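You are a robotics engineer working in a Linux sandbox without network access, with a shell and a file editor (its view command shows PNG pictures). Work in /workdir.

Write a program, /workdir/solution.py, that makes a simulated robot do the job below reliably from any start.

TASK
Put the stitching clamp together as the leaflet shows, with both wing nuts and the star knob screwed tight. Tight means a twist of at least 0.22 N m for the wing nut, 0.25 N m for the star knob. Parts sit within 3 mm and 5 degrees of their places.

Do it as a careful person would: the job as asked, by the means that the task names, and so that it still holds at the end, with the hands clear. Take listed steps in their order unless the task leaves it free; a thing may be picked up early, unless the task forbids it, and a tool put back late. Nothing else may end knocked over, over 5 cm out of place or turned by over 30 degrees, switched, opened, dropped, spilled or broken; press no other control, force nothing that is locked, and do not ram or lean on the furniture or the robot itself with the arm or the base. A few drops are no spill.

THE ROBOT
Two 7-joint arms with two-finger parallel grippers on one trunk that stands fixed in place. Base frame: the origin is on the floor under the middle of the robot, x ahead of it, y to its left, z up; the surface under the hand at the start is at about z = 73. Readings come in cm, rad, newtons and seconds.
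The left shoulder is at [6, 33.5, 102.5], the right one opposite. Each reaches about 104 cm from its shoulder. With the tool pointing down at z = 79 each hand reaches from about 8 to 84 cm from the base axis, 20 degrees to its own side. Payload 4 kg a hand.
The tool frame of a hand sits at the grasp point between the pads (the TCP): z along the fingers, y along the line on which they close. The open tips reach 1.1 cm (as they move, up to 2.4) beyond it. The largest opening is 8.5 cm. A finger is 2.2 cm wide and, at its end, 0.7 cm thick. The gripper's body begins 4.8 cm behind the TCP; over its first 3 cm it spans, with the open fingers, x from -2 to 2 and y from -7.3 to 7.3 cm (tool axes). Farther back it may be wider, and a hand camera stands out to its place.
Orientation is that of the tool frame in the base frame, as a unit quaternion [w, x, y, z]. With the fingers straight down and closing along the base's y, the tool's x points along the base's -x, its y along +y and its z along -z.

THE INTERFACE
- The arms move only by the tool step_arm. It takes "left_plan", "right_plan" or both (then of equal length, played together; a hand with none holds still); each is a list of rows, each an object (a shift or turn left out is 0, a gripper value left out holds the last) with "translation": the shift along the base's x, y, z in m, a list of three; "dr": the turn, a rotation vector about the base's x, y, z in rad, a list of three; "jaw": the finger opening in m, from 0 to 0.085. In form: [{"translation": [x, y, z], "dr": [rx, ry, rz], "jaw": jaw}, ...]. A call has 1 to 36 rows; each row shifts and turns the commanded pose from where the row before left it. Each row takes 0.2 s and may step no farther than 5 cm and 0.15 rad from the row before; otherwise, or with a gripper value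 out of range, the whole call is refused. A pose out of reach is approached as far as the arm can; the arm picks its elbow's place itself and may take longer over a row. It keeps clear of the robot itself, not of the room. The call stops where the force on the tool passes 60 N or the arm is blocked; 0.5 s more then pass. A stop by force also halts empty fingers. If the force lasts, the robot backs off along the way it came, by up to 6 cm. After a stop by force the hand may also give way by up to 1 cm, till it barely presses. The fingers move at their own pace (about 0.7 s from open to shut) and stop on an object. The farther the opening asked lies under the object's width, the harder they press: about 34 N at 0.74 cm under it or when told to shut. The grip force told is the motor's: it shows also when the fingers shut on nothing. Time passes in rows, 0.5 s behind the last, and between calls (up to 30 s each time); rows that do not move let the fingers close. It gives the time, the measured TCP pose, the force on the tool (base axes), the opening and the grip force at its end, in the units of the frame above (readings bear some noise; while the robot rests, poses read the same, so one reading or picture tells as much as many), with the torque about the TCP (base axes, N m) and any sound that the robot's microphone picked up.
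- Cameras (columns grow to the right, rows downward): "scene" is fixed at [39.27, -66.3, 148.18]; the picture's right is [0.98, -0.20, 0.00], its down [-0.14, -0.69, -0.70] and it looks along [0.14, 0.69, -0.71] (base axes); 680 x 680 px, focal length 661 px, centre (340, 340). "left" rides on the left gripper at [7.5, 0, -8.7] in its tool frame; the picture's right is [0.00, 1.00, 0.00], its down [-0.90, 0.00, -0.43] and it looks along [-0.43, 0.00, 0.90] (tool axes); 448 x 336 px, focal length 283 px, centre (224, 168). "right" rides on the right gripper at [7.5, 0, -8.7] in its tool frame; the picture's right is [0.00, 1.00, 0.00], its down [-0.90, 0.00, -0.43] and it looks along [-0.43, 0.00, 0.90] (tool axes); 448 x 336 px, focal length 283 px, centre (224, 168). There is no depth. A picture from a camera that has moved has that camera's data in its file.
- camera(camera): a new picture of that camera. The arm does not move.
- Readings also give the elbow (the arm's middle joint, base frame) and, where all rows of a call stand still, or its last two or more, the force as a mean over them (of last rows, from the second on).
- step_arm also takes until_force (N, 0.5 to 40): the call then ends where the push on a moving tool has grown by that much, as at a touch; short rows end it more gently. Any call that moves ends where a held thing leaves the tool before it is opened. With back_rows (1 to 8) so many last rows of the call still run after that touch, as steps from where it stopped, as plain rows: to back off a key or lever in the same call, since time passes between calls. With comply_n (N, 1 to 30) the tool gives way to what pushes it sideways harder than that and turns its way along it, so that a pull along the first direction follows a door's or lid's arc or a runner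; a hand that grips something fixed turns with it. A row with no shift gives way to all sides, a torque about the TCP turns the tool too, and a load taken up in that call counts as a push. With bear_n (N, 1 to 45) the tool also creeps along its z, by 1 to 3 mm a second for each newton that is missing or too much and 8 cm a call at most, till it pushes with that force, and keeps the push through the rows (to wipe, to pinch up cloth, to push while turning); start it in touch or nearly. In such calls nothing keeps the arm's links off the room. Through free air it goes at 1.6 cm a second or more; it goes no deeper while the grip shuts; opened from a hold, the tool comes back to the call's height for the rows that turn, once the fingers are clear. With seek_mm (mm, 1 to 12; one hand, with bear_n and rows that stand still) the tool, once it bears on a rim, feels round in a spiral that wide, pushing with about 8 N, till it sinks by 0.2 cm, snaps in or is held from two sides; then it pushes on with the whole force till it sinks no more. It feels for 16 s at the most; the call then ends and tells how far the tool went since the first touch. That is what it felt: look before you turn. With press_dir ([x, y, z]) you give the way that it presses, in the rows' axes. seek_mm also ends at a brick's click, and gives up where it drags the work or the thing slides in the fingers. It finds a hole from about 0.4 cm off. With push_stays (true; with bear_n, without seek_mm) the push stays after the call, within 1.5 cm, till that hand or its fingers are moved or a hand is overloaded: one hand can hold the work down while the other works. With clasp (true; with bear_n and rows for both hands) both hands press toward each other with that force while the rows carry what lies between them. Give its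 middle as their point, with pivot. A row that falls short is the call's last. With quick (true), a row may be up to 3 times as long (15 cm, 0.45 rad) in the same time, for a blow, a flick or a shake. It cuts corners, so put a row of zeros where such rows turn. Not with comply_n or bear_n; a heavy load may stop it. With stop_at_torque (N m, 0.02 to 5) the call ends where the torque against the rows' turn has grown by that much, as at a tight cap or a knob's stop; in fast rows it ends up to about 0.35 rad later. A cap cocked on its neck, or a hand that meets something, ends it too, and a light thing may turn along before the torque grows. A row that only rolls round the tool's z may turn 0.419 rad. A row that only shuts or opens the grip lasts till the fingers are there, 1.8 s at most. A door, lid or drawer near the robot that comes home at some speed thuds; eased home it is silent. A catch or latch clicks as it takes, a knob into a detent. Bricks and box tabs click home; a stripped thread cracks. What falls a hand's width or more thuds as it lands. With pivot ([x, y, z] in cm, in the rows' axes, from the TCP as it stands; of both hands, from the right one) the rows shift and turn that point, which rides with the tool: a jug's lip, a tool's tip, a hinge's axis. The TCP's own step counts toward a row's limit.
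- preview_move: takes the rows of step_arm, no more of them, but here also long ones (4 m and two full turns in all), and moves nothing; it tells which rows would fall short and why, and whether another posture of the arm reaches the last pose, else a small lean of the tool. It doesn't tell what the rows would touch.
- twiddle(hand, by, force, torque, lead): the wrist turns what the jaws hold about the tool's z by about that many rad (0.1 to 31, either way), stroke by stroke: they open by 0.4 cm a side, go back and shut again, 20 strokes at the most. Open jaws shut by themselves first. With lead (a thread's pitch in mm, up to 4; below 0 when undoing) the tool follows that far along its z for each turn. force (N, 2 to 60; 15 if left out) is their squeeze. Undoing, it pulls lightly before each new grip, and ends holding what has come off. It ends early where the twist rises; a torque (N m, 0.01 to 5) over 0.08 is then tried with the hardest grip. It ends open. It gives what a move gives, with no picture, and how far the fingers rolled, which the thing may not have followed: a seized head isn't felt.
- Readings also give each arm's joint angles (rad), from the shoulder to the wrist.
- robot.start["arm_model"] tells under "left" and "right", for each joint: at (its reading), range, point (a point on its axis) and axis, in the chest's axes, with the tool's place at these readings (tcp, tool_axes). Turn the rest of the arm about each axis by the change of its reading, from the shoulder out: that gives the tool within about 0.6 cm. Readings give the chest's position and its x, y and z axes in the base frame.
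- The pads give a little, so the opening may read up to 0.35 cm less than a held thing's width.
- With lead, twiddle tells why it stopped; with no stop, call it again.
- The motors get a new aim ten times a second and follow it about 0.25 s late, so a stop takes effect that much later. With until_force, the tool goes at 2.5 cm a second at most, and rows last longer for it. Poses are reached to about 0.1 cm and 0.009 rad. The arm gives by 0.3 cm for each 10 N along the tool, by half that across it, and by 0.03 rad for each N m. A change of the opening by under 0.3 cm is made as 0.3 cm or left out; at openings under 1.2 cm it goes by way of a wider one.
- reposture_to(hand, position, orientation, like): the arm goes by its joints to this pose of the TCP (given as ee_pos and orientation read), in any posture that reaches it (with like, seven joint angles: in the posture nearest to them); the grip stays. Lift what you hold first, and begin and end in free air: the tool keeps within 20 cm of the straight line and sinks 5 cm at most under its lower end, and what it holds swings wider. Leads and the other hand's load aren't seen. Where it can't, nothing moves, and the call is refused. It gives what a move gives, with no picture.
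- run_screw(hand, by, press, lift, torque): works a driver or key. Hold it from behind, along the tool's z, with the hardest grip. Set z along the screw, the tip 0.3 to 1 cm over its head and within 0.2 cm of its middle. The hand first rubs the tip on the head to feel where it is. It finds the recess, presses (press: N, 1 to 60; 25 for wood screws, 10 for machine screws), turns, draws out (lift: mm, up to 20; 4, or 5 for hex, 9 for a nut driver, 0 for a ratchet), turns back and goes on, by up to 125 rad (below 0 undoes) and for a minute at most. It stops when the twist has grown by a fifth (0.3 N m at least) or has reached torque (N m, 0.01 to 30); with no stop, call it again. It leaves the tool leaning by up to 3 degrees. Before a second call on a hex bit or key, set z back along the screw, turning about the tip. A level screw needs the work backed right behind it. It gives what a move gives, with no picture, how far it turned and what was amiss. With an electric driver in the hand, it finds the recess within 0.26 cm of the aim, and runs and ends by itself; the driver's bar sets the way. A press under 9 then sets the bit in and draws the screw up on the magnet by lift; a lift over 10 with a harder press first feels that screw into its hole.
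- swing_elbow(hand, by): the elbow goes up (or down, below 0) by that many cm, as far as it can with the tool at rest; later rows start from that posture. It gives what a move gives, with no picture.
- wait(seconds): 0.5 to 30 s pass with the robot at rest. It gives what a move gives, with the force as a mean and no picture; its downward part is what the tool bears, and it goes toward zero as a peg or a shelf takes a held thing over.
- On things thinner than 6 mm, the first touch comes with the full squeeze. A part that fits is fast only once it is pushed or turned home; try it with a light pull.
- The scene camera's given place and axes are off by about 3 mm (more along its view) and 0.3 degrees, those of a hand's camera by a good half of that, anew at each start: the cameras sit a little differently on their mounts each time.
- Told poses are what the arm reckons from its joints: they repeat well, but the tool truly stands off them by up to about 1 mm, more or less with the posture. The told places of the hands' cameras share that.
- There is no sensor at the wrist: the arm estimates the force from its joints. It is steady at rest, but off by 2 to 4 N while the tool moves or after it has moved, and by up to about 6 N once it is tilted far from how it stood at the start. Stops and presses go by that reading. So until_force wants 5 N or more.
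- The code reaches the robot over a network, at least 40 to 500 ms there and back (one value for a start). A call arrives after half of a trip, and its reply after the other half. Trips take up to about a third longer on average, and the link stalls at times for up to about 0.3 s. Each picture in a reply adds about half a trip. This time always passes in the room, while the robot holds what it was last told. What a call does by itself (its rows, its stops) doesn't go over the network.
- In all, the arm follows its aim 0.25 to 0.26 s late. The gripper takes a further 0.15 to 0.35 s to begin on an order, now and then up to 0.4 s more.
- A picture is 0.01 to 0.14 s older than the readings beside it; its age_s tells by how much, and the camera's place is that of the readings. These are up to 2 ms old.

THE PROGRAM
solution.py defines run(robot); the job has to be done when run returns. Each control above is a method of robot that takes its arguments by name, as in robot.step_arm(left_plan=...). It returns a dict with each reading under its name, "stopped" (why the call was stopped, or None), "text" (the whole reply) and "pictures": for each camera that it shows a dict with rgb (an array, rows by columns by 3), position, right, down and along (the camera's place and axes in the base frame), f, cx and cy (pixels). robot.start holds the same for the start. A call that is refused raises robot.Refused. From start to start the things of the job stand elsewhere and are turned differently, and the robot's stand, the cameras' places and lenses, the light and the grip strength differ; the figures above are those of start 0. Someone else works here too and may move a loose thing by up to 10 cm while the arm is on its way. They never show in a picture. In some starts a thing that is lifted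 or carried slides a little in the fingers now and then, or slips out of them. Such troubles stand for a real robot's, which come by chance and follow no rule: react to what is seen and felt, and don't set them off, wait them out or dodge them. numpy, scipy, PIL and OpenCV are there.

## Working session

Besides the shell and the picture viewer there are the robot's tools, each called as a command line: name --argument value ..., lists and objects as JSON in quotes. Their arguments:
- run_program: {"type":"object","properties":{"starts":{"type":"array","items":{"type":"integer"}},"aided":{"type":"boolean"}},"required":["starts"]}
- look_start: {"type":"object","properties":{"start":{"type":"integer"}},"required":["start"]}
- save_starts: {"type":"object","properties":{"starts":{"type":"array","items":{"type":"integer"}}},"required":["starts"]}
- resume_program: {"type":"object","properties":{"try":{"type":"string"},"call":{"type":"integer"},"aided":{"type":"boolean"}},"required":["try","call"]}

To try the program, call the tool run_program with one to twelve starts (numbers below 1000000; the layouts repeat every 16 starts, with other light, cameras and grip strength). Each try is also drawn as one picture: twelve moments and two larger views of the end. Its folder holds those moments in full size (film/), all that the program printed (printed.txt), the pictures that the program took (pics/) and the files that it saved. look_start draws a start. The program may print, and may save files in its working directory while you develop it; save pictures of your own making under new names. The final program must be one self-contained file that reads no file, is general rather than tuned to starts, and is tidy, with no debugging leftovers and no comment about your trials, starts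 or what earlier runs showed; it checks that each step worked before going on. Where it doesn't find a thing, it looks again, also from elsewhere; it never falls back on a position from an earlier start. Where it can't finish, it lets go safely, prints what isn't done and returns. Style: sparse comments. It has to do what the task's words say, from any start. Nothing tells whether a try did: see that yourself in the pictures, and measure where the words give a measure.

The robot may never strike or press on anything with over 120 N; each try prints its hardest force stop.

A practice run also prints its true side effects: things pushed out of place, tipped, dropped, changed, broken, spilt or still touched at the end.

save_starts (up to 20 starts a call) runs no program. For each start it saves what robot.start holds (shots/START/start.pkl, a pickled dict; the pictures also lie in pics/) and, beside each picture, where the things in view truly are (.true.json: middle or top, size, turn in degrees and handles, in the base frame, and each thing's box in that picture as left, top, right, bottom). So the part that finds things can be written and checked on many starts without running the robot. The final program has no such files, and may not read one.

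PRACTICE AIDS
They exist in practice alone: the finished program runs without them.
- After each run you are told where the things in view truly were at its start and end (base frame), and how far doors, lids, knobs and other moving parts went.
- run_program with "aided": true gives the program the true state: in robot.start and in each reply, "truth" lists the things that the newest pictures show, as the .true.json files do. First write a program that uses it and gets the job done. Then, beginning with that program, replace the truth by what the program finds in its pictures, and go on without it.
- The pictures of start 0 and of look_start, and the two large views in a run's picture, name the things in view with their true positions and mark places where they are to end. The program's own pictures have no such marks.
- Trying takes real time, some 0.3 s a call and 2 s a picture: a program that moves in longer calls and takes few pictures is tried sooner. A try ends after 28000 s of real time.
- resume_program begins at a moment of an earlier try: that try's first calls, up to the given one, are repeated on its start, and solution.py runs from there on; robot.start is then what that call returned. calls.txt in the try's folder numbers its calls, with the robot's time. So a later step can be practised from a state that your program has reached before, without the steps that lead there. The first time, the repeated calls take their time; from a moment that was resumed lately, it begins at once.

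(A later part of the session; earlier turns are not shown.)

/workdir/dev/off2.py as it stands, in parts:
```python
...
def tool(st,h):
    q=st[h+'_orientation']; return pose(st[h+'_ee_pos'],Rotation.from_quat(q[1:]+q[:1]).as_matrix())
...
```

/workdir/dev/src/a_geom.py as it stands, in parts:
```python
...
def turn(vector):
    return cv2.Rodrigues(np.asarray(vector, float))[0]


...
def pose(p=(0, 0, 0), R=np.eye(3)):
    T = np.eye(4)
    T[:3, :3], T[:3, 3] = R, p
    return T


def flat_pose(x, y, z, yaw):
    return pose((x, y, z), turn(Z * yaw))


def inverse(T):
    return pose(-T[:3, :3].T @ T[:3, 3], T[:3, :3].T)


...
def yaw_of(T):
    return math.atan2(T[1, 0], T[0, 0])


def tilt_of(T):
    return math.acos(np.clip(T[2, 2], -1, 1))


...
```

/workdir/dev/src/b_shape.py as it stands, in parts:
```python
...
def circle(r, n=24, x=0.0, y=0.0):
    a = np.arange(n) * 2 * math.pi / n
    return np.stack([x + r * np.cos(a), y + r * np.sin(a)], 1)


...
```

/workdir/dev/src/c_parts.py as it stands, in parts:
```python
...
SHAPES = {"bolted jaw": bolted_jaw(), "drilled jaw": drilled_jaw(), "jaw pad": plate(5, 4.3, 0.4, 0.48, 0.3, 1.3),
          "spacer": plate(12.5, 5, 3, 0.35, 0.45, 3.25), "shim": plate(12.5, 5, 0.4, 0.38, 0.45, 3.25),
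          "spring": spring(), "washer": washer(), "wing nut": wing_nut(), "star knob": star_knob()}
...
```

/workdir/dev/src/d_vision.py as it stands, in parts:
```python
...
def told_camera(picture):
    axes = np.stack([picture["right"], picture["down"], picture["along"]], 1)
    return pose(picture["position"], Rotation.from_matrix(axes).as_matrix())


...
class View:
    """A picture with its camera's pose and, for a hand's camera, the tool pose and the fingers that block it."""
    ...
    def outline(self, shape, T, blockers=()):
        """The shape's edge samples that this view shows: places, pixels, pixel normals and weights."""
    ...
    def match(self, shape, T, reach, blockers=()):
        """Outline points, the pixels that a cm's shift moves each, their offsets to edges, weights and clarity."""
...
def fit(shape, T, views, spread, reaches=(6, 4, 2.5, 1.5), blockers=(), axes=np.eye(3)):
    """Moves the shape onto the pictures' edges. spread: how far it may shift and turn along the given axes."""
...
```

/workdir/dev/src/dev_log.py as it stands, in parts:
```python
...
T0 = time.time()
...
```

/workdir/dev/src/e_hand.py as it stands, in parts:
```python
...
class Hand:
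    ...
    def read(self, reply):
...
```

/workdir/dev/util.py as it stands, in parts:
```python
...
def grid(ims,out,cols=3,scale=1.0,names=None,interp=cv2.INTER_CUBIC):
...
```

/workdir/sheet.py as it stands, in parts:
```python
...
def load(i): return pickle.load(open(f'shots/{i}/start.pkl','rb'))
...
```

```bash
cd /workdir/runs/005_start2 && cut -c1-230 log.txt | head -150
```

```text
    3.0 r n11 [ 27.92 -52.06  97.93] e[-0.08 -0.06 -0.07] q7 2.29 w8.51 0.1 F[ 1.8 -1.  -2. ] Tz0.09   
    5.6 l n10 [39.94  3.84 92.02] e[0.02 0.02 0.02] q7 1.24 w8.51 0.1 F[0.2 0.5 0.3] Tz-0.08   
    view 0
    8.7 l n8 [42.71  4.48 92.01] e[-0.    0.01  0.01] q7 0.30 w8.51 0.0 F[ 0.2 -0.7 -1. ] Tz-0.06   
    view 1
    11.7 l n8 [42.02  7.21 92.  ] e[ 0.04 -0.03  0.  ] q7 -0.80 w8.51 0.0 F[ 0.  -1.4 -0.6] Tz0.03   
    view 2
calib left [-0.064  0.026  0.034] [0.    0.001 0.001] [ 7.318 -0.095 -8.61 ] ['[46.65 0.19 74.70 y-90.2 t0.1]', '[35.68 0.50 77.14 y-90.2 t0.4]']
    15.9 l n14 [27.99 25.09 87.97] e[-0.01 -0.01 -0.03] q7 1.23 w6.31 0.1 F[ 1.4 -1.1 -0.1] Tz-0.03   
    view 3
    18.2 l n7 [33.04 27.08 80.42] e[ 0.04 -0.02  0.04] q7 1.38 w6.31 0.1 F[-0.4 -1.5  0.3] Tz-0.15   
    view 4
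found jaw pad [33.22 27.04 75.45 y-90.3 t0.4] 0.8797941262006022
    19.4 l n1 [33.25 27.05 78.54] e[0.03 0.01 0.01] q7 1.38 w6.31 0.1 F[0.6 0.3 1.8] Tz0.0   
    20.7 l n2 [33.21 27.02 77.67] e[-0.01 -0.02  0.04] q7 1.38 w6.31 0.0 F[ 1.3 -1.3  0.8] Tz-0.1 {'until_force': 10}  
    22.9 l n3 [33.2  27.03 77.66] e[-0.02 -0.01  0.03] q7 1.38 w4.31 27.1 F[ 1.3 -1.3  0.8] Tz-0.12   
held expected [-0.01 0.00 2.21 y-0.2 t179.9] 4.31
    24.0 l n2 [33.26 27.05 78.68] e[0.04 0.01 0.05] q7 1.38 w4.31 26.7 F[ 0.3 -0.9 -0.9] Tz-0.13   
    25.5 l n4 [33.25 27.05 87.36] e[0.03 0.01 0.  ] q7 1.39 w4.31 27.3 F[-0.5 -0.3  0.2] Tz-0.14   
    view 5
  free z [-0.07 -0.04 2.24 y0.3 t177.1] 0.6234150010446308
  held [-0.15 -0.02 2.21 y-0.3 t179.8] 0.8541652027596791
    29.6 l n15 [ 42.11 -14.71  89.37] e[-0.04 -0.09  0.02] q7 -0.70 w4.31 26.9 F[ 0.  -0.6  0.1] Tz-0.08   
    view 6
  free z [-0.08 -0.03 2.24 y-0.1 t177.0] 0.6416208904545937
  held [-0.16 -0.04 2.21 y-0.6 t179.5] 0.8631304534712961
base [46.70 0.18 74.66 y-90.1 t0.1] 0.9220084859249653
    31.8 l n6 [ 46.86 -14.86  80.86] e[ 0.02 -0.01  0.04] q7 -0.62 w4.29 26.5 F[ 0.4 -1.6 -0.5] Tz-0.11   
    view 7
seat z 79.85380740925943 entry z 80.22380740925944
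    33.7 l n3 [ 46.87 -14.9   80.25] e[ 0.03 -0.05  0.7 ] q7 -0.62 w4.29 26.3 F[-0.8 -0.8  1.7] Tz-0.1 {'until_force': 12} stopped in row 3 (left hand): the force on the tool changed by as much as was asked; the commanded pose now
left to go 0.39619259074056856
    view 8
    35.5 l n2 [ 46.81 -14.91  80.27] e[-0.06 -0.01  0.02] q7 -0.62 w5.83 0.0 F[ 0.8 -1.2  0.8] Tz-0.14   
    36.8 l n3 [ 46.85 -14.92  84.67] e[-0.02 -0.02  0.05] q7 -0.64 w5.83 0.1 F[-0.3 -1.8 -0.4] Tz-0.09   
    view 9
PLACED jaw pad [0.23 -0.16 0.17 y-0.2 t3.0] 0.708930260530457
    40.4 l n13 [54.91 25.91 87.99] e[-0.08 -0.01 -0.01] q7 0.47 w7.04 0.0 F[-0.5 -2.1 -0.8] Tz-0.1   
    view 10
    42.7 l n7 [55.03 31.27 82.07] e[-0.07 -0.03 -0.01] q7 0.60 w7.04 0.1 F[-1.  -0.6  0.2] Tz0.09   
    view 11
found spacer [55.30 31.26 74.55 y157.0 t0.1] 0.818474138813678
    44.1 l n1 [55.26 31.22 80.14] e[-0.04 -0.04  0.01] q7 0.61 w7.04 0.0 F[-1.4 -0.8 -0.1] Tz-0.09   
    46.0 l n4 [55.25 31.27 77.67] e[-0.05  0.01  0.04] q7 0.62 w7.04 0.0 F[-0.4 -0.9  0.7] Tz-0.09 {'until_force': 10}  
    48.2 l n3 [55.27 31.27 77.64] e[-0.03  0.01  0.01] q7 0.62 w4.99 26.4 F[-1.1 -1.9 -0.3] Tz-0.04   
held expected [0.05 0.00 3.09 y179.6 t179.6] 4.99
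    49.3 l n2 [55.26 31.28 78.7 ] e[-0.04  0.02  0.07] q7 0.64 w4.99 26.8 F[ 0.4 -2.2 -2.1] Tz-0.12   
    51.0 l n5 [55.27 31.26 88.44] e[-0.03 -0.    0.03] q7 0.57 w4.99 27.5 F[-0.4 -2.4 -0.7] Tz-0.1   
    view 12
  free z [-0.02 -0.02 2.95 y179.7 t177.7] 0.4626431851644923
  held [0.11 -0.02 3.09 y179.7 t179.9] 0.4021414204707092
    54.2 l n11 [40.61  6.24 90.4 ] e[-0.07 -0.06 -0.01] q7 0.81 w4.99 26.8 F[ 0.3 -0.7 -0.8] Tz0.02   
    view 13
  free z [0.00 -0.01 2.93 y179.9 t178.0] 0.4329056942668381
  held [0.13 -0.02 3.09 y179.9 t179.7] 0.40960543172704733
base [46.65 0.22 74.68 y-90.2 t0.0] 0.8172855647684049
    56.3 l n5 [46.58  7.82 86.58] e[-0.07 -0.01  0.04] q7 0.89 w4.99 26.6 F[-1.1 -2.5 -0.7] Tz-0.23   
    view 14
seat z 79.52959372247312 entry z 85.93959372247312
    60.2 l n15 [46.65  7.77 79.44] e[-0.   -0.06  0.21] q7 0.88 w4.99 26.5 F[ 0.5 -0.7  4.4] Tz-0.04 {'until_force': 12}  
left to go -0.08959372247312558
    view 15
    62.5 l n2 [46.65  7.77 79.44] e[-0.   -0.06  0.21] q7 0.88 w6.56 0.0 F[ 0.9 -1.3  0.6] Tz0.0   
    64.2 l n5 [46.58  7.79 89.65] e[-0.07 -0.04  0.01] q7 0.91 w6.56 0.0 F[-1.  -1.4 -1.1] Tz-0.09   
    view 16
PLACED spacer [0.13 -0.10 -0.11 y-0.2 t0.8] 0.8103252250567115
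    66.8 l n8 [36.93 25.04 88.01] e[-0.07 -0.06  0.01] q7 1.22 w7.04 0.1 F[-0.1 -1.3  0.9] Tz-0.07   
    view 17
    69.2 l n7 [41.93 27.05 80.28] e[-0.07 -0.05  0.  ] q7 1.27 w7.04 0.0 F[ 0.3 -1.6  1.4] Tz-0.02   
    view 18
found shim [42.24 27.02 75.42 y-90.2 t0.4] 0.9375527759541454
    70.5 l n1 [42.17 26.97 78.39] e[-0.07 -0.05 -0.01] q7 1.26 w7.04 0.0 F[-0.6 -0.2  0.2] Tz-0.1   
    71.9 l n3 [42.2  26.97 77.3 ] e[-0.04 -0.05  0.  ] q7 1.26 w7.04 0.1 F[-1.  -1.3  0.9] Tz-0.05 {'until_force': 10}  
    73.8 l n3 [42.19 26.97 77.29] e[-0.05 -0.05 -0.01] q7 1.26 w4.99 26.7 F[-0.9 -1.8  0.9] Tz0.0   
held expected [-0.04 0.00 1.87 y-0.3 t179.5] 4.99
    74.9 l n2 [42.18 26.97 78.38] e[-0.06 -0.05  0.08] q7 1.26 w4.99 26.8 F[ 0.2 -1.1 -1.2] Tz-0.09   
    76.4 l n4 [42.16 27.   87.23] e[-0.08 -0.02  0.  ] q7 1.31 w4.99 26.8 F[-0.2 -0.9 -0.9] Tz-0.09   
    view 19
  free z [-0.21 -0.03 1.88 y0.0 t179.3] 0.8791176424238124
  held [-0.21 -0.03 1.87 y0.0 t179.4] 0.8799538544065121
    79.0 l n8 [40.57  5.94 89.21] e[-0.06 -0.07 -0.  ] q7 0.79 w4.99 26.6 F[-1.  -1.6  0.3] Tz-0.04   
    view 20
  free z [-0.21 -0.03 1.87 y-0.1 t179.5] 0.8616103695716142
  held [-0.21 -0.03 1.87 y-0.1 t179.5] 0.8592250200932985
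base [46.70 0.28 74.66 y-90.3 t0.0] 0.7682227078383503
    81.1 l n5 [46.67  7.46 85.31] e[-0.04 -0.09  0.01] q7 0.89 w4.99 26.5 F[ 0.7 -1.2 -0.5] Tz-0.14   
    view 21
seat z 81.28751260253568 entry z 84.69751260253568
    82.8 l n9 [46.78  7.48 84.63] e[ 0.07 -0.07  3.64] q7 0.89 w4.99 26.6 F[ 0.2 -1.   1.3] Tz-0.06 {'until_force': 12} stopped in row 4 (left hand): the force on the tool changed by as much as was asked; the commanded pose now li
left to go 3.3424873974643106
    view 22
    84.6 l n2 [46.65  7.5  84.66] e[-0.13  0.02  0.03] q7 0.88 w6.51 0.1 F[ 1.2 -1.6  0.9] Tz-0.1   
    86.1 l n4 [46.66  7.5  92.06] e[-0.12  0.02  0.02] q7 0.90 w6.51 0.1 F[ 0.6 -2.4 -0.1] Tz-0.06   
    view 23
PLACED shim [-0.07 -0.42 0.12 y-0.2 t0.8] 0.40129869327473155
    90.2 l n12 [27.92 51.99 97.99] e[-0.08 -0.01 -0.01] q7 2.31 w6.51 0.1 F[-0.4 -1.   0.1] Tz-0.02   
    93.9 r n15 [39.94 -2.94 91.96] e[-0.08 -0.06 -0.04] q7 1.09 w8.51 0.1 F[-0.5  0.4 -3.4] Tz0.05   
    view 24
    96.8 r n8 [42.73 -3.62 91.89] e[-0.09 -0.09 -0.11] q7 0.15 w8.51 0.0 F[-0.7 -1.1 -2. ] Tz0.15   
    view 25
    99.9 r n8 [41.98 -6.38 91.91] e[-0.1  -0.08 -0.09] q7 -0.98 w8.51 0.1 F[-0.5 -1.9 -1.4] Tz0.02   
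    view 26
calib right [0.037 0.047 0.026] [0.001 0.001 0.   ] [ 7.367  0.134 -8.737] ['[46.62 0.49 74.55 y-90.2 t0.2]', '[35.65 0.71 77.00 y-90.1 t0.4]']
    103.9 r n14 [ 52.59 -20.89  87.93] e[-0.11 -0.09 -0.07] q7 1.09 w3.32 0.0 F[-0.6  1.7 -3.2] Tz0.09   
    view 27
    106.3 r n7 [ 47.56 -22.91  82.7 ] e[-0.14 -0.11 -0.06] q7 1.06 w3.32 0.0 F[ 1.  -1.  -0.9] Tz0.15   
    view 28
found spring [47.88 -22.71 74.72 y-89.4 t1.0] 0.80554188919072
    107.5 r n1 [ 47.78 -22.77  80.89] e[-0.1  -0.06 -0.09] q7 1.05 w3.32 0.0 F[-1.3 -2.5 -1.8] Tz0.26   
    109.3 r n4 [ 47.74 -22.77  78.46] e[-0.14 -0.06 -0.08] q7 1.03 w3.32 0.0 F[-1.4 -1.5  0.1] Tz0.1 {'until_force': 10}  
    111.0 r n3 [ 47.74 -22.77  78.46] e[-0.14 -0.06 -0.08] q7 1.03 w1.41 26.6 F[-1.3 -1.5  0.3] Tz0.11   
held expected [0.06 0.00 3.74 y-179.8 t179.8] 1.41
    112.1 r n2 [ 47.83 -22.81  79.48] e[-0.05 -0.1  -0.06] q7 1.04 w1.41 26.3 F[-2.  -1.7 -1.7] Tz-0.04   
    113.8 r n5 [ 47.78 -22.79  89.11] e[-0.1  -0.08 -0.04] q7 1.12 w1.41 26.1 F[-0.5 -0.5 -1.9] Tz-0.01   
    view 29
  free z [-0.18 0.03 3.95 y-179.8 t178.9] 0.5780198245576785
  held [-0.01 -0.02 3.74 y-179.9 t179.8] 0.509790534956067
    116.4 r n8 [40.57 -3.04 91.09] e[-0.12 -0.11 -0.06] q7 0.64 w1.41 27.3 F[-1.2  0.  -1.7] Tz0.05   
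    view 30
  free z [-0.05 0.05 3.68 y-179.9 t179.0] 0.5021766328627366
  held [-0.06 0.03 3.74 y-179.9 t179.7] 0.4799281156126497
base [46.69 0.40 74.43 y-90.6 t0.0] 0.6334582550181608
    118.5 r n5 [46.47 -4.45 86.91] e[-0.13 -0.14 -0.03] q7 0.72 w1.41 27.4 F[-2.  -0.6 -1.3] Tz0.08   
    view 31
seat z 79.93117719709285 entry z 86.34117719709285
    122.7 r n15 [46.52 -4.41 80.21] e[-0.08 -0.1   0.58] q7 0.68 w1.41 26.9 F[-0.2 -0.7 -1. ] Tz0.18 {'until_force': 12} stopped in row 15 (right hand): the force on the tool changed by as much as was asked; the commanded pose now
left to go 0.27882280290714334
    view 32
    124.5 r n2 [46.53 -4.41 80.24] e[0.01 0.   0.03] q7 0.68 w2.88 0.0 F[-0.2 -0.6 -0.9] Tz0.17   
    126.2 r n5 [46.49 -4.4  90.68] e[-0.03  0.01  0.06] q7 0.73 w2.88 0.1 F[-1.3 -1.4 -2.4] Tz0.03   
    view 33
PLACED spring [0.08 -0.02 -0.10 y0.2 t1.1] 0.6364247739367437
    128.3 r n6 [40.46  3.57 88.02] e[-0.04 -0.03  0.02] q7 0.52 w7.0 0.0 F[ 0.4 -0.8 -2.7] Tz0.06   
    view 34
    130.7 r n7 [35.49  1.63 83.25] e[-0.01  0.03  0.04] q7 0.42 w7.0 0.2 F[-1.1  0.4 -2.2] Tz0.3   
    view 35
found drilled jaw [35.63 0.68 76.93 y-90.1 t0.3] 0.9373672810510048
    131.9 r n1 [35.56  1.64 81.38] e[-0.07 -0.04  0.09] q7 0.41 w7.0 0.0 F[-1.5  0.1 -2.1] Tz0.13   
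    133.6 r n4 [35.58  1.64 79.19] e[-0.05 -0.04  0.08] q7 0.39 w7.0 0.0 F[-0.2 -0.9 -2.6] Tz0.16 {'until_force': 10}  
    135.5 r n3 [35.63  1.68 79.24] e[-0.    0.    0.13] q7 0.39 w4.99 27.2 F[-0.4 -0.7 -0.8] Tz0.03   
held expected [-1.00 0.00 2.31 y179.9 t179.8] 4.99
    136.6 r n2 [35.6   1.63 80.15] e[-0.03 -0.05  0.04] q7 0.40 w4.99 26.5 F[ 0.1 -1.6 -4.9] Tz0.01   
    138.1 r n4 [35.6   1.69 89.1 ] e[-0.03  0.01  0.12] q7 0.47 w4.99 26.5 F[-0.3 -0.5 -2.8] Tz-0.02   
    view 36
  free z [-1.12 0.10 2.36 y-179.9 t179.5] 0.855993936693569
  held [-1.11 0.10 2.32 y-179.9 t179.8] 0.8074626386096391
    140.1 r n5 [40.57  1.31 91.03] e[-0.02 -0.01  0.05] q7 0.56 w4.99 26.5 F[-0.1 -0.9 -1.3] Tz0.05   
    view 37
  free z [-1.12 0.10 2.36 y-179.9 t179.6] 0.8219853362402386
  held [-1.12 0.11 2.32 y-180.0 t179.8] 0.7806914935317789
```

```bash
cd /workdir && cat dev/off_fit.py dev/util.py mont.py; cat shots/2/*.true.json 2>/dev/null | head -c 100; ls shots/2 pics | head -30
```

```text
exec(open('/workdir/dev/src/a_geom.py').read()); exec(open('/workdir/dev/src/b_shape.py').read())
import pickle,sys
sys.path.insert(0,'/workdir/dev')
from util import grid
from scipy.optimize import least_squares
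class V:
    def __init__(s,pic):
        s.rgb=pic['rgb']; s.f=pic['f']; s.c0=np.array([pic['cx']-.5,pic['cy']-.5])
        R=Rotation.from_matrix(np.stack([pic['right'],pic['down'],pic['along']],1)).as_matrix()
        s.told=pose(pic['position'],R); s.T=s.told
        im=cv2.GaussianBlur(s.rgb.astype('f4'),(0,0),0.6)
        im=np.sqrt(im+20)*20
        s.gx=cv2.Scharr(im,-1,1,0)/32; s.gy=cv2.Scharr(im,-1,0,1)/32
        dark=cv2.medianBlur(s.rgb.max(2),5)<50
        dark[:185]=0
        n,lab=cv2.connectedComponents(dark.astype('u1'))
        s.mask=cv2.dilate(np.isin(lab,[l for l in (lab[-3,3],lab[-3,-3],lab[-20,20],lab[-20,-20]) if l]).astype('u1'),np.ones((21,21)))>0
    def proj(s,P,T=None):
        q=carry(inverse(s.T if T is None else T),P); return q[...,:2]/q[...,2:]*s.f+s.c0
    def search(s,uv,n,reach):
        o=np.arange(-reach,reach+.01,0.25); t=n[:,::-1]*[1,-1]
        g=0
        for k in(-1,0,1):
            m=(uv[:,None]+o[None,:,None]*n[:,None]+k*t[:,None]).astype('f4')
            g=g+cv2.remap(s.gx,m[...,0],m[...,1],cv2.INTER_CUBIC)*n[:,None,:1]+cv2.remap(s.gy,m[...,0],m[...,1],cv2.INTER_CUBIC)*n[:,None,1:]
        mag=np.linalg.norm(g,axis=2)/3
        peak=(mag[:,1:-1]>=mag[:,:-2])&(mag[:,1:-1]>mag[:,2:])
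        sc=np.where(peak,np.sqrt(mag[:,1:-1])*np.exp(-.5*(o[1:-1]/reach)**2),0)
        j=sc.argmax(1)+1; i=np.arange(len(j))
        a,b,c=mag[i,j-1],mag[i,j],mag[i,j+1]
        d=o[j]+0.25*np.clip(0.5*(a-c)/(a-2*b+c-1e-9),-1,1)
        return d,np.where(sc.max(1)>0,b,0)
def correspond(v,sh,T,reach,thr=4,mask=True):
    idx=sh.visible(carry(inverse(T),v.T[:3,3]))
    P=carry(T,sh.points[idx]); uv=v.proj(P); t=unit(v.proj(P+0.01*sh.tangents[idx]@T[:3,:3].T)-uv); n=t[:,::-1]*[1,-1]
    ok=(uv[:,0]>4)&(uv[:,0]<443)&(uv[:,1]>4)&(uv[:,1]<331)
    idx,uv,n=idx[ok],uv[ok],n[ok]
    if mask:
        ok=~v.mask[uv[:,1].astype(int),uv[:,0].astype(int)]; idx,uv,n=idx[ok],uv[ok],n[ok]
    if len(idx)==0: return idx,uv,n,np.zeros(0)
    d,m=v.search(uv,n,reach); ok=m>thr
    return idx[ok],(uv+d[:,None]*n)[ok],n[ok],(sh.weights[idx]*np.minimum(m/12,1))[ok]
def overlay(v,items,scale=3,box=None):
    im=cv2.resize((255*(v.rgb/255.)**0.75).astype('u1'),None,fx=scale,fy=scale,interpolation=cv2.INTER_CUBIC)
    allp=[]
    for sh,T in items:
        idx=sh.visible(carry(inverse(T),v.T[:3,3])); uv=(v.proj(carry(T,sh.points[idx]))+.5)*scale-.5
        for u in uv:
            if 0<=u[0]<im.shape[1]-1 and 0<=u[1]<im.shape[0]-1: im[int(u[1]+.5),int(u[0]+.5)]=(255,0,0)
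        allp.append(uv)
    if box:
        c=np.vstack(allp).mean(0); x=int(np.clip(c[0]-box/2,0,im.shape[1]-box)); y=int(np.clip(c[1]-box/2,0,im.shape[0]-box)); im=im[y:y+box,x:x+box]
    return im
import pickle,numpy as np,cv2
np.set_printoptions(precision=3,suppress=True,linewidth=200)
def grid(ims,out,cols=3,scale=1.0,names=None,interp=cv2.INTER_CUBIC):
    ims=[cv2.resize(np.ascontiguousarray(i),None,fx=scale,fy=scale,interpolation=interp if scale>=1 else cv2.INTER_AREA) for i in ims]
    ims=[np.dstack([i]*3) if i.ndim==2 else i for i in ims]
    H=max(i.shape[0] for i in ims);W=max(i.shape[1] for i in ims)
    rows=(len(ims)+cols-1)//cols
    M=np.zeros((rows*H,cols*W,3),np.uint8)
    for k,im in enumerate(ims):
        if names: cv2.putText(im,str(names[k]),(3,12),0,0.42,(255,255,0),1)
        M[k//cols*H:k//cols*H+im.shape[0],k%cols*W:k%cols*W+im.shape[1]]=im
    cv2.imwrite(out,M[...,::-1])
def proj(pic,P):
    d=np.asarray(P,float)-pic['position']; z=d@pic['along']
    return np.stack([pic['f']*(d@pic['right'])/z+pic['cx']-0.5,pic['f']*(d@pic['down'])/z+pic['cy']-0.5],-1)
def rect(pic,o,eu,ev,ur,vr,ppc=40,ticks=True):
    u=np.arange(ur[0],ur[1],1/ppc); v=np.arange(vr[1],vr[0],-1/ppc)
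    P=np.array(o,float)+u[None,:,None]*np.array(eu,float)+v[:,None,None]*np.array(ev,float)
    m=proj(pic,P).astype(np.float32)
    im=cv2.remap(pic['rgb'],m[...,0],m[...,1],cv2.INTER_CUBIC)
    if ticks:
        for a in range(int(np.ceil(ur[0])),int(ur[1])+1):
            x=int((a-ur[0])*ppc); 
            cv2.putText(im,str(a),(x+1,im.shape[0]-3),0,0.35,(255,255,0),1)
            for b in range(int(np.ceil(vr[0])),int(vr[1])+1):
                y=int((vr[1]-b)*ppc); cv2.circle(im,(x,y),1,(255,0,255),-1)
        for b in range(int(np.ceil(vr[0])),int(vr[1])+1):
            cv2.putText(im,str(b),(2,int((vr[1]-b)*ppc)),0,0.35,(255,255,0),1)
    return im
import sys,numpy as np,cv2
def mont(files,out,cols=2,scale=2):
    ims=[cv2.resize(cv2.imread(f),None,fx=scale,fy=scale,interpolation=cv2.INTER_CUBIC) for f in files]
    H=max(i.shape[0] for i in ims);W=max(i.shape[1] for i in ims)
    rows=(len(ims)+cols-1)//cols
    M=np.zeros((rows*H,cols*W,3),np.uint8)
    for k,(im,f) in enumerate(zip(ims,files)):
        cv2.putText(im,f.split('/')[-1],(5,15),0,0.5,(0,255,255),1)
        M[k//cols*H:k//cols*H+im.shape[0],k%cols*W:k%cols*W+im.shape[1]]=im
    cv2.imwrite(out,M)
if __name__=='__main__':
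    mont(sys.argv[4:],sys.argv[1],int(sys.argv[2]),float(sys.argv[3]))
pics:

shots/2:
pics
start.pkl
```

```bash
cd /workdir/dev && cat > lib.py <<'EOF'
"""offline helpers"""
import glob,pickle,sys,types
for _f in sorted(glob.glob('/workdir/dev/src/[a-z]_*.py')): exec(compile(open(_f).read(),_f,'exec'))
sys.path.insert(0,'/workdir/dev')
from util import grid
np.set_printoptions(precision=3,suppress=True,linewidth=200)
def log(*a): print(*a)
def keep(v): pass
def P(T):
    return f"[{T[0,3]:.2f} {T[1,3]:.2f} {T[2,3]:.2f} y{math.degrees(yaw_of(T)):.1f} t{math.degrees(tilt_of(T)):.1f}]"
def load_raw(run):
    out=[]
    with open(glob.glob(f'/workdir/runs/{run}*/views.pkl')[0],'rb') as f:
        while True:
            try: out.append(pickle.load(f))
            except EOFError: break
    return out
def as_view(d,mount=None):
    cam=d['camera'] if d['hand'] is None else d['tool']@d['told_mount']
    H,W=d['rgb'].shape[:2]
    pic=dict(rgb=d['rgb'],f=d['f'],cx=W/2,cy=H/2,position=cam[:3,3],right=cam[:3,0],down=cam[:3,1],along=cam[:3,2])
    h=None
    if d['hand']: h=types.SimpleNamespace(name=d['hand'],told_mount=d['told_mount'],mount=d['mount'] if mount is None else mount,opening=d['opening'])
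    return View(pic,h)
def overlay(v,items,scale=3,box=None,gamma=0.75,blockers=()):
    im=cv2.resize((255*(v.rgb/255.)**gamma).astype('u1'),None,fx=scale,fy=scale,interpolation=cv2.INTER_CUBIC)
    allp=[]
    for k,(sh,T) in enumerate(items):
        sh=SHAPES[sh] if isinstance(sh,str) else sh
        uv=(v.outline(sh,T,blockers)[1]+.5)*scale-.5
        for u in uv:
            cv2.circle(im,(int(u[0]+.5),int(u[1]+.5)),0 if scale<3 else 1,[(255,0,0),(255,0,255),(0,255,255),(255,255,0)][k%4],-1)
        allp.append(uv)
    if box:
        c=allp[0].mean(0) if len(allp[0]) else np.array(im.shape[1::-1])/2
        x=int(np.clip(c[0]-box/2,0,im.shape[1]-box)); y=int(np.clip(c[1]-box/2,0,im.shape[0]-box)); im=im[y:y+box,x:x+box]
    return im
EOF
cat > t1.py <<'EOF'
from lib import *
D=load_raw('005')
V=[as_view(d) for d in D[:26]]
import json
for f in glob.glob('/workdir/shots/2/pics/*scene*.true.json'):
    for t in json.load(open(f)): print(t)
FL=[.3,.3,.3,.01,.01,.1]
sh=SHAPES['shim']; T0=flat_pose(42.24,27.02,75.42,math.radians(-90.2))
for i in (17,18):
    print(i,P(V[i].tool))
    for z in (75.3,75.42):
        T,s=fit(sh,flat_pose(42.24,27.02,z,math.radians(-90.2)),[V[i]],[.3,.3,.001,.001,.001,.1]); print('  fixed z',P(T),s)
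    T,s=fit(sh,T0,[V[i]],[.5,.5,.5,.001,.001,.1]); print('  free z',P(T),s)
    T,s=fit(sh,T0,[V[i]],[.5,.5,.5,.02,.02,.1]); print('  free all',P(T),s)
ims=[overlay(V[18],[('shim',T0)],2),overlay(V[19],[('shim',V[19].tool@pose([-.21,-.03,1.87],turn(X*math.pi)))],2),overlay(V[21],[('bolted jaw',flat_pose(46.7,.28,74.66,math.radians(-90.3)))],2),overlay(V[22],[],2)]
grid(ims,'../v/a.png',2)
EOF
python3 t1.py
```

```text
time_s
things
17 [37.06 24.86 88.00 y-90.2 t179.5]
  fixed z [42.26 27.05 75.30 y-90.0 t0.0] 0.897389759351555
  fixed z [42.23 27.00 75.42 y-90.1 t0.0] 0.9326104839717306
  free z [42.23 26.99 75.44 y-90.1 t0.0] 0.9322572935730736
  free all [42.21 27.01 75.52 y-89.9 t1.4] 0.8967981850717043
18 [42.08 26.86 80.28 y-90.2 t179.5]
  fixed z [42.25 27.08 75.30 y-90.2 t0.0] 0.8242976226296614
  fixed z [42.25 27.03 75.42 y-90.2 t0.0] 0.93142138135743
  free z [42.25 27.03 75.41 y-90.2 t0.0] 0.9342436607999179
  free all [42.25 27.02 75.43 y-90.2 t0.3] 0.9406876247270987
```

View /workdir/v/a.png

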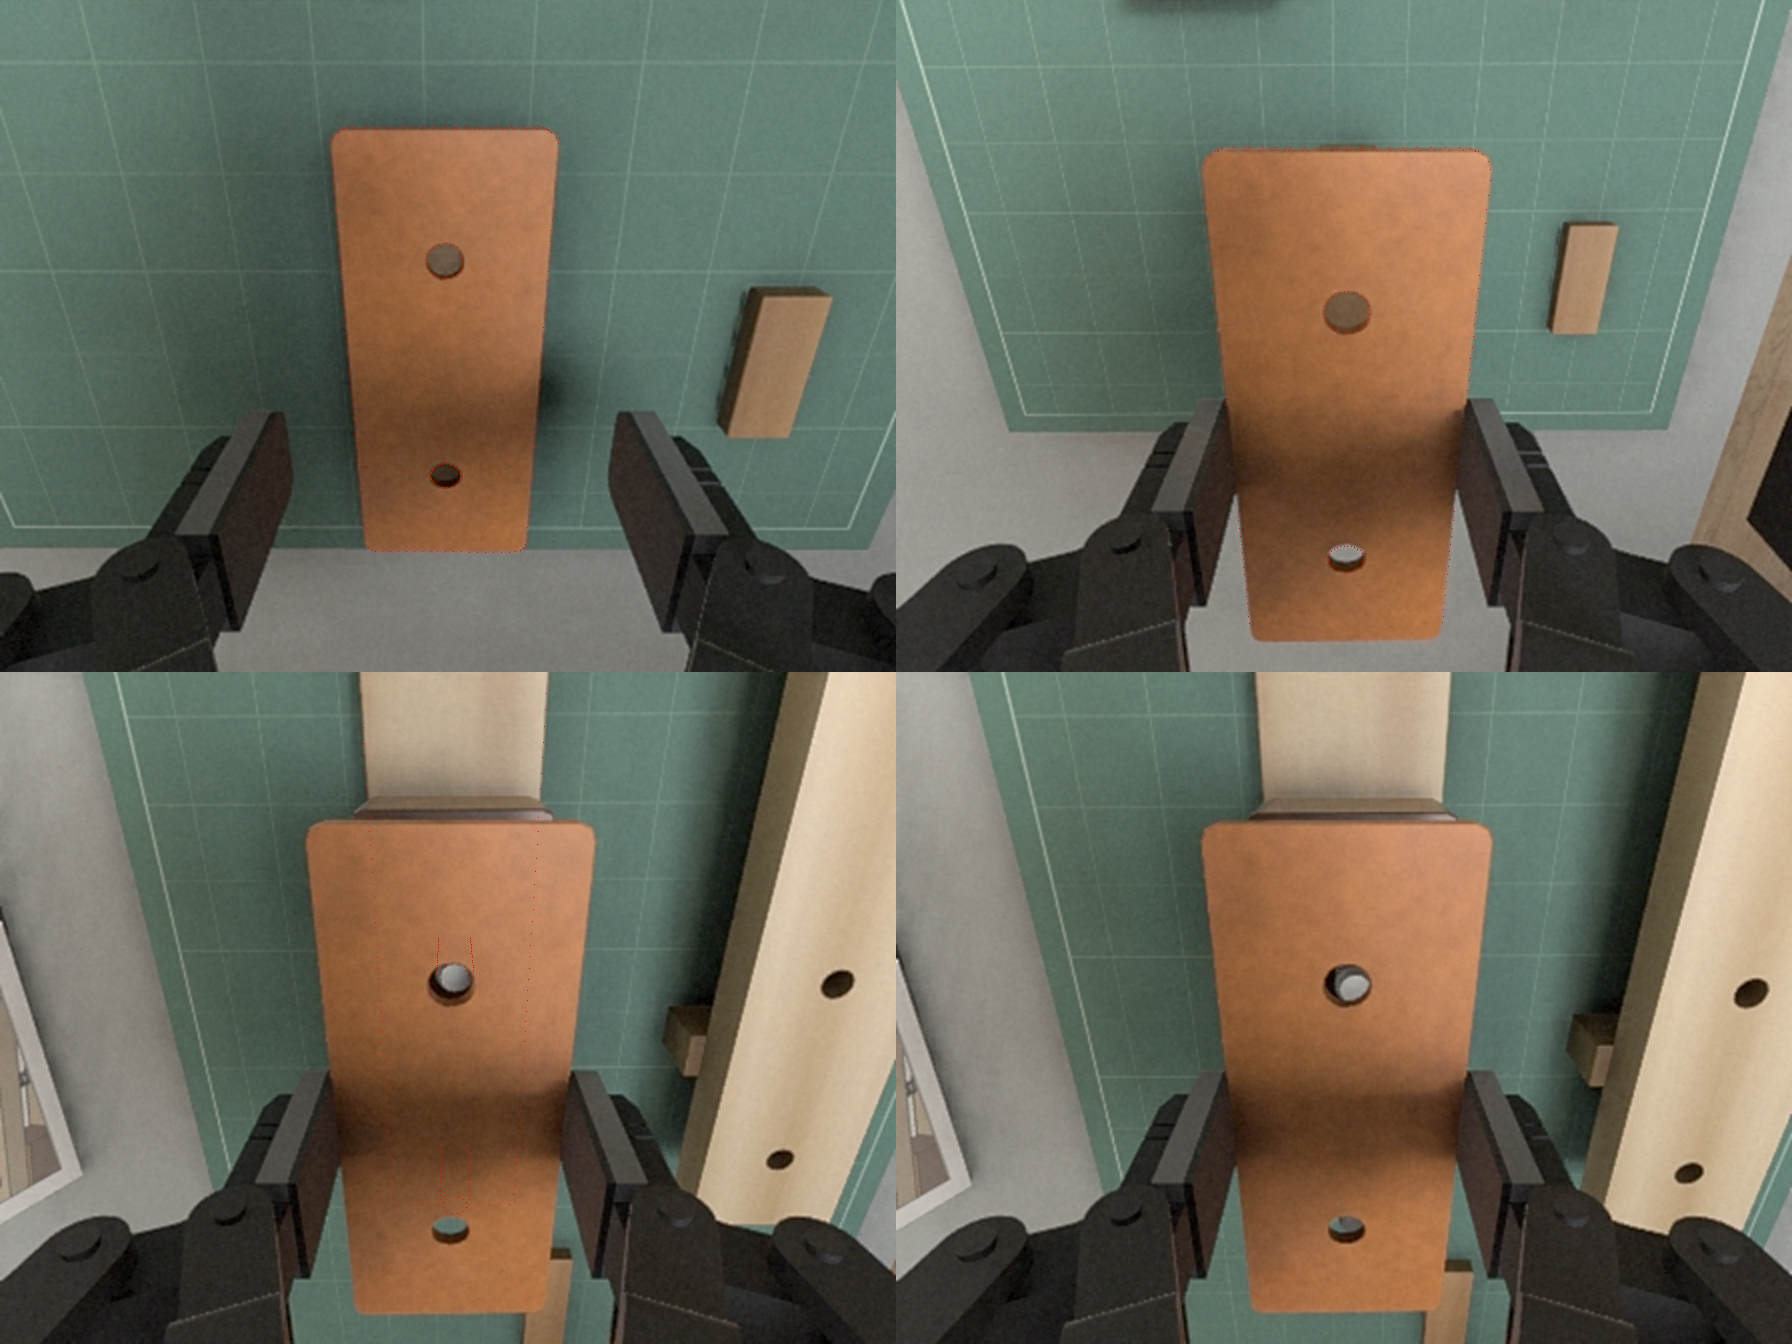

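```bash
cd /workdir/dev && cat > t2.py <<'EOF'
from lib import *
import re
D=load_raw('005')
last={}
for line in open('/workdir/runs/005_start2/log.txt'):
    m=re.match(r'\s+([\d.]+) ([lr]) n\d+ \[([^\]]*)\] e\[([^\]]*)\]',line)
    if m: last[m[2]]=(np.array(m[3].split(),float),np.array(m[4].split(),float))
    m=re.match(r'\s+view (\d+)',line)
    if m:
        d=D[int(m[1])]; p,e=last[d['hand'][0]]
        dd=d['tool'][:3,3]-p
        print(m[1],d['hand'][0],'world',dd.round(2),'tool',(d['tool'][:3,:3].T@dd).round(2),'e',e,'yaw %.0f'%math.degrees(yaw_of(d['tool'])))
print(D[0]['told_mount'],D[30]['told_mount'])
for s in range(16):
    st=pickle.load(open(f'/workdir/shots/{s}/start.pkl','rb'))
    o=[]
    for n in('left','right'):
        w,x,y,z=st[n+'_orientation']; T=pose(st[n+'_ee_pos'],Rotation.from_quat([x,y,z,w]).as_matrix())
        M=inverse(T)@told_camera(st['pictures'][n]); o+=[M[:3,3].round(2),M[:3,2].round(3)]
    print(s,*o)
EOF
python3 t2.py
```

```text
0 l world [ 0.06 -0.12 -0.02] tool [ 0.07 -0.11  0.02] e [0.02 0.02 0.02] yaw -123
1 l world [ 0.26 -0.16  0.03] tool [ 0.3   0.   -0.03] e [-0.    0.01  0.01] yaw -31
2 l world [0.22 0.04 0.02] tool [ 0.14  0.17 -0.03] e [ 0.04 -0.03  0.  ] yaw 60
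3 l world [ 0.14 -0.19 -0.01] tool [ 0.19 -0.14  0.01] e [-0.01 -0.01 -0.03] yaw -90
4 l world [ 0.1  -0.16  0.03] tool [ 0.16 -0.1  -0.03] e [ 0.04 -0.02  0.04] yaw -90
5 l world [ 0.11 -0.16  0.  ] tool [ 0.16 -0.11 -0.  ] e [0.03 0.01 0.  ] yaw -90
6 l world [ 0.28 -0.04  0.02] tool [ 0.28  0.03 -0.02] e [-0.04 -0.09  0.02] yaw -0
7 l world [ 0.27 -0.06  0.03] tool [ 0.27  0.05 -0.03] e [ 0.02 -0.01  0.04] yaw -1
8 l world [ 0.29 -0.08  0.  ] tool [ 0.29  0.08 -0.  ] e [ 0.03 -0.05  0.7 ] yaw -1
9 l world [ 0.26 -0.05 -0.02] tool [0.26 0.05 0.02] e [-0.02 -0.02  0.05] yaw -0
10 l world [ 0.24 -0.09  0.01] tool [ 0.26 -0.01 -0.01] e [-0.08 -0.01 -0.01] yaw -23
11 l world [ 0.26 -0.1  -0.  ] tool [ 0.27 -0.01 -0.  ] e [-0.07 -0.03 -0.01] yaw -23
12 l world [ 0.27 -0.1   0.01] tool [ 0.29 -0.02 -0.01] e [-0.03 -0.    0.03] yaw -23
13 l world [ 0.12 -0.16  0.05] tool [ 0.16 -0.12 -0.05] e [-0.07 -0.06 -0.01] yaw -91
14 l world [ 0.13 -0.2   0.01] tool [ 0.2  -0.14 -0.01] e [-0.07 -0.01  0.04] yaw -91
15 l world [ 0.12 -0.19  0.03] tool [ 0.19 -0.12 -0.03] e [-0.   -0.06  0.21] yaw -91
16 l world [ 0.12 -0.17  0.03] tool [ 0.17 -0.12 -0.03] e [-0.07 -0.04  0.01] yaw -91
17 l world [ 0.13 -0.18 -0.01] tool [ 0.18 -0.13  0.01] e [-0.07 -0.06  0.01] yaw -90
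18 l world [ 0.15 -0.19  0.  ] tool [ 0.19 -0.15 -0.  ] e [-0.07 -0.05  0.  ] yaw -90
19 l world [ 0.12 -0.19  0.01] tool [ 0.19 -0.12 -0.02] e [-0.08 -0.02  0.  ] yaw -91
20 l world [ 0.13 -0.16  0.01] tool [ 0.16 -0.13 -0.01] e [-0.06 -0.07 -0.  ] yaw -90
21 l world [ 0.14 -0.16  0.03] tool [ 0.16 -0.14 -0.03] e [-0.04 -0.09  0.01] yaw -91
22 l world [ 0.09 -0.16  0.04] tool [ 0.16 -0.09 -0.04] e [ 0.07 -0.07  3.64] yaw -91
23 l world [ 0.1  -0.19  0.  ] tool [ 0.19 -0.1  -0.01] e [-0.12  0.02  0.02] yaw -91
24 r world [-0.03  0.09  0.03] tool [ 0.1   0.03 -0.03] e [-0.08 -0.06 -0.04] yaw 123
25 r world [0.11 0.19 0.06] tool [ 0.19 -0.11 -0.06] e [-0.09 -0.09 -0.11] yaw 31
26 r world [0.21 0.08 0.05] tool [ 0.03 -0.23 -0.05] e [-0.1  -0.08 -0.09] yaw -60
27 r world [0.01 0.15 0.02] tool [ 0.15  0.01 -0.02] e [-0.11 -0.09 -0.07] yaw 90
28 r world [0.04 0.15 0.04] tool [ 0.15  0.04 -0.04] e [-0.14 -0.11 -0.06] yaw 90
29 r world [0.01 0.13 0.02] tool [ 0.13  0.02 -0.02] e [-0.1  -0.08 -0.04] yaw 91
30 r world [0.02 0.14 0.03] tool [ 0.14  0.02 -0.03] e [-0.12 -0.11 -0.06] yaw 90
31 r world [0.   0.17 0.06] tool [ 0.17 -0.   -0.06] e [-0.13 -0.14 -0.03] yaw 90
32 r world [0.01 0.14 0.06] tool [ 0.14  0.01 -0.06] e [-0.08 -0.1   0.58] yaw 90
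33 r world [-0.01  0.17  0.04] tool [ 0.17 -0.01 -0.04] e [-0.03  0.01  0.06] yaw 90
34 r world [-0.01  0.15  0.05] tool [ 0.15 -0.01 -0.05] e [-0.04 -0.03  0.02] yaw 90
35 r world [-0.02  0.16  0.04] tool [ 0.16 -0.02 -0.04] e [-0.01  0.03  0.04] yaw 90
36 r world [0.03 0.13 0.02] tool [ 0.13  0.03 -0.02] e [-0.03  0.01  0.12] yaw 90
37 r world [0.01 0.18 0.04] tool [ 0.18  0.01 -0.04] e [-0.02 -0.01  0.05] yaw 90
38 r world [0.   0.14 0.03] tool [ 0.14  0.   -0.03] e [-0.05 -0.03  0.06] yaw 90
39 r world [0.02 0.14 0.06] tool [ 0.14  0.02 -0.06] e [-0.   -0.06  2.97] yaw 90
40 r world [0.02 0.16 0.05] tool [ 0.16  0.02 -0.05] e [0.   0.05 0.01] yaw 90
41 r world [0.03 0.15 0.04] tool [ 0.15  0.03 -0.04] e [-0.06  0.05 -0.  ] yaw 90
42 r world [0.   0.17 0.04] tool [ 0.17  0.   -0.04] e [-0.07  0.01  0.02] yaw 90
43 r world [-0.01  0.15  0.03] tool [ 0.15 -0.01 -0.03] e [-0.02  0.06 -0.04] yaw 90
44 r world [0.02 0.15 0.05] tool [ 0.15  0.02 -0.05] e [-0.06  0.04 -0.03] yaw 89
45 r world [0.   0.18 0.05] tool [ 0.18  0.   -0.05] e [0.09 0.25 1.82] yaw 90
46 r world [-0.01  0.17  0.06] tool [ 0.17 -0.01 -0.06] e [0.14 0.22 3.97] yaw 91
47 r world [-0.01  0.17  0.05] tool [ 0.17 -0.01 -0.05] e [-0.17 -0.11  0.01] yaw 91
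48 r world [0.03 0.15 0.04] tool [ 0.14  0.03 -0.04] e [-0.25 -0.08 -0.06] yaw 90
49 r world [-0.01  0.14  0.03] tool [ 0.14 -0.01 -0.03] e [-0.2  -0.08  0.  ] yaw 90
50 r world [0.04 0.13 0.05] tool [ 0.13  0.04 -0.05] e [-0.22 -0.07 -0.05] yaw 90
51 r world [-0.    0.16  0.06] tool [ 0.16  0.   -0.07] e [-0.2  -0.11 -0.03] yaw 91
52 r world [-0.01  0.15  0.05] tool [ 0.15 -0.01 -0.05] e [0.04 0.08 1.42] yaw 91
53 r world [-0.01  0.17  0.06] tool [ 0.17 -0.   -0.06] e [0.42 0.13 3.65] yaw 91
54 r world [0.01 0.16 0.03] tool [ 0.16  0.01 -0.03] e [-0.15 -0.01 -0.1 ] yaw 91
55 r world [0.   0.15 0.02] tool [ 0.15  0.   -0.02] e [-0.13 -0.05 -0.06] yaw 90
56 r world [0.02 0.17 0.07] tool [ 0.17  0.02 -0.07] e [-0.15 -0.02 -0.06] yaw 90
57 r world [-0.01  0.14  0.08] tool [ 0.14 -0.01 -0.08] e [-0.15 -0.02 -0.1 ] yaw 90
58 r world [0.   0.12 0.05] tool [ 0.12  0.   -0.05] e [-0.11 -0.06 -0.03] yaw 90
59 r world [0.02 0.18 0.05] tool [ 0.18  0.02 -0.05] e [ 0.19 -0.16  1.01] yaw 89
60 r world [-0.04  0.12  0.06] tool [ 0.12 -0.04 -0.06] e [ 0.35 -0.14  3.13] yaw 89
61 r world [-0.01  0.17  0.04] tool [ 0.17 -0.01 -0.04] e [-0.02  0.    0.02] yaw 89
62 r world [0.02 0.17 0.03] tool [ 0.18  0.   -0.03] e [-0.04 -0.02 -0.  ] yaw 83
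63 r world [-0.01  0.15  0.  ] tool [ 0.15 -0.02 -0.  ] e [-0.06  0.03  0.02] yaw 83
64 r world [0.01 0.16 0.05] tool [ 0.16 -0.01 -0.05] e [-0.03  0.   -0.06] yaw 83
65 r world [0.04 0.14 0.06] tool [ 0.14  0.04 -0.06] e [-0.05 -0.   -0.03] yaw 90
66 r world [-0.    0.14  0.04] tool [ 0.14 -0.   -0.04] e [0.14 0.08 0.8 ] yaw 90
67 r world [0.04 0.21 0.06] tool [ 0.21  0.04 -0.06] e [ 0.07 -0.03  2.57] yaw 90
[[ 0.    -0.904 -0.428  7.356]
 [ 1.     0.     0.001 -0.032]
 [-0.    -0.428  0.904 -8.629]
 [ 0.     0.     0.     1.   ]] [[-0.    -0.903 -0.429  7.42 ]
 [ 1.     0.    -0.001  0.097]
 [ 0.001 -0.429  0.903 -8.74 ]
 [ 0.     0.     0.     1.   ]]
0 [ 7.61  0.1  -8.64] [-0.431 -0.     0.902] [ 7.62  0.   -8.8 ] [-0.431  0.     0.902]
1 [ 7.61  0.01 -8.63] [-0.432  0.001  0.902] [ 7.57 -0.05 -8.8 ] [-0.43  -0.     0.903]
2 [ 7.36 -0.03 -8.63] [-0.428  0.001  0.904] [ 7.42  0.1  -8.74] [-0.429 -0.001  0.903]
3 [ 7.6   0.18 -8.61] [-0.431 -0.002  0.903] [ 7.65  0.03 -8.8 ] [-0.43  -0.002  0.903]
4 [ 7.32  0.04 -8.6 ] [-0.429 -0.     0.903] [ 7.42  0.13 -8.77] [-0.43  -0.     0.903]
5 [ 7.64 -0.09 -8.63] [-0.431 -0.     0.903] [ 7.52 -0.12 -8.75] [-0.432 -0.001  0.902]
6 [ 7.63 -0.   -8.67] [-0.432  0.001  0.902] [ 7.57 -0.08 -8.79] [-0.431  0.     0.902]
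7 [ 7.6  -0.15 -8.62] [-0.43  -0.     0.903] [ 7.46 -0.11 -8.79] [-0.43  -0.002  0.903]
8 [ 7.61 -0.04 -8.67] [-0.428 -0.001  0.904] [ 7.53 -0.11 -8.74] [-0.428 -0.     0.904]
9 [ 7.35 -0.02 -8.63] [-0.431 -0.001  0.902] [ 7.42  0.07 -8.77] [-0.43   0.001  0.903]
10 [ 7.53  0.16 -8.61] [-0.429  0.001  0.903] [ 7.64  0.08 -8.78] [-0.429 -0.002  0.903]
11 [ 7.42  0.15 -8.61] [-0.429  0.001  0.903] [ 7.55  0.14 -8.8 ] [-0.428  0.     0.904]
12 [ 7.39 -0.05 -8.65] [-0.431  0.     0.902] [ 7.38  0.06 -8.77] [-0.431 -0.001  0.902]
13 [ 7.63 -0.04 -8.63] [-0.429 -0.     0.903] [ 7.58 -0.11 -8.77] [-0.429 -0.001  0.903]
14 [ 7.67  0.02 -8.62] [-0.431  0.     0.902] [ 7.59 -0.09 -8.78] [-0.431  0.     0.903]
15 [ 7.36 -0.12 -8.59] [-0.431  0.001  0.902] [ 7.33  0.04 -8.8 ] [-0.43   0.     0.903]
```

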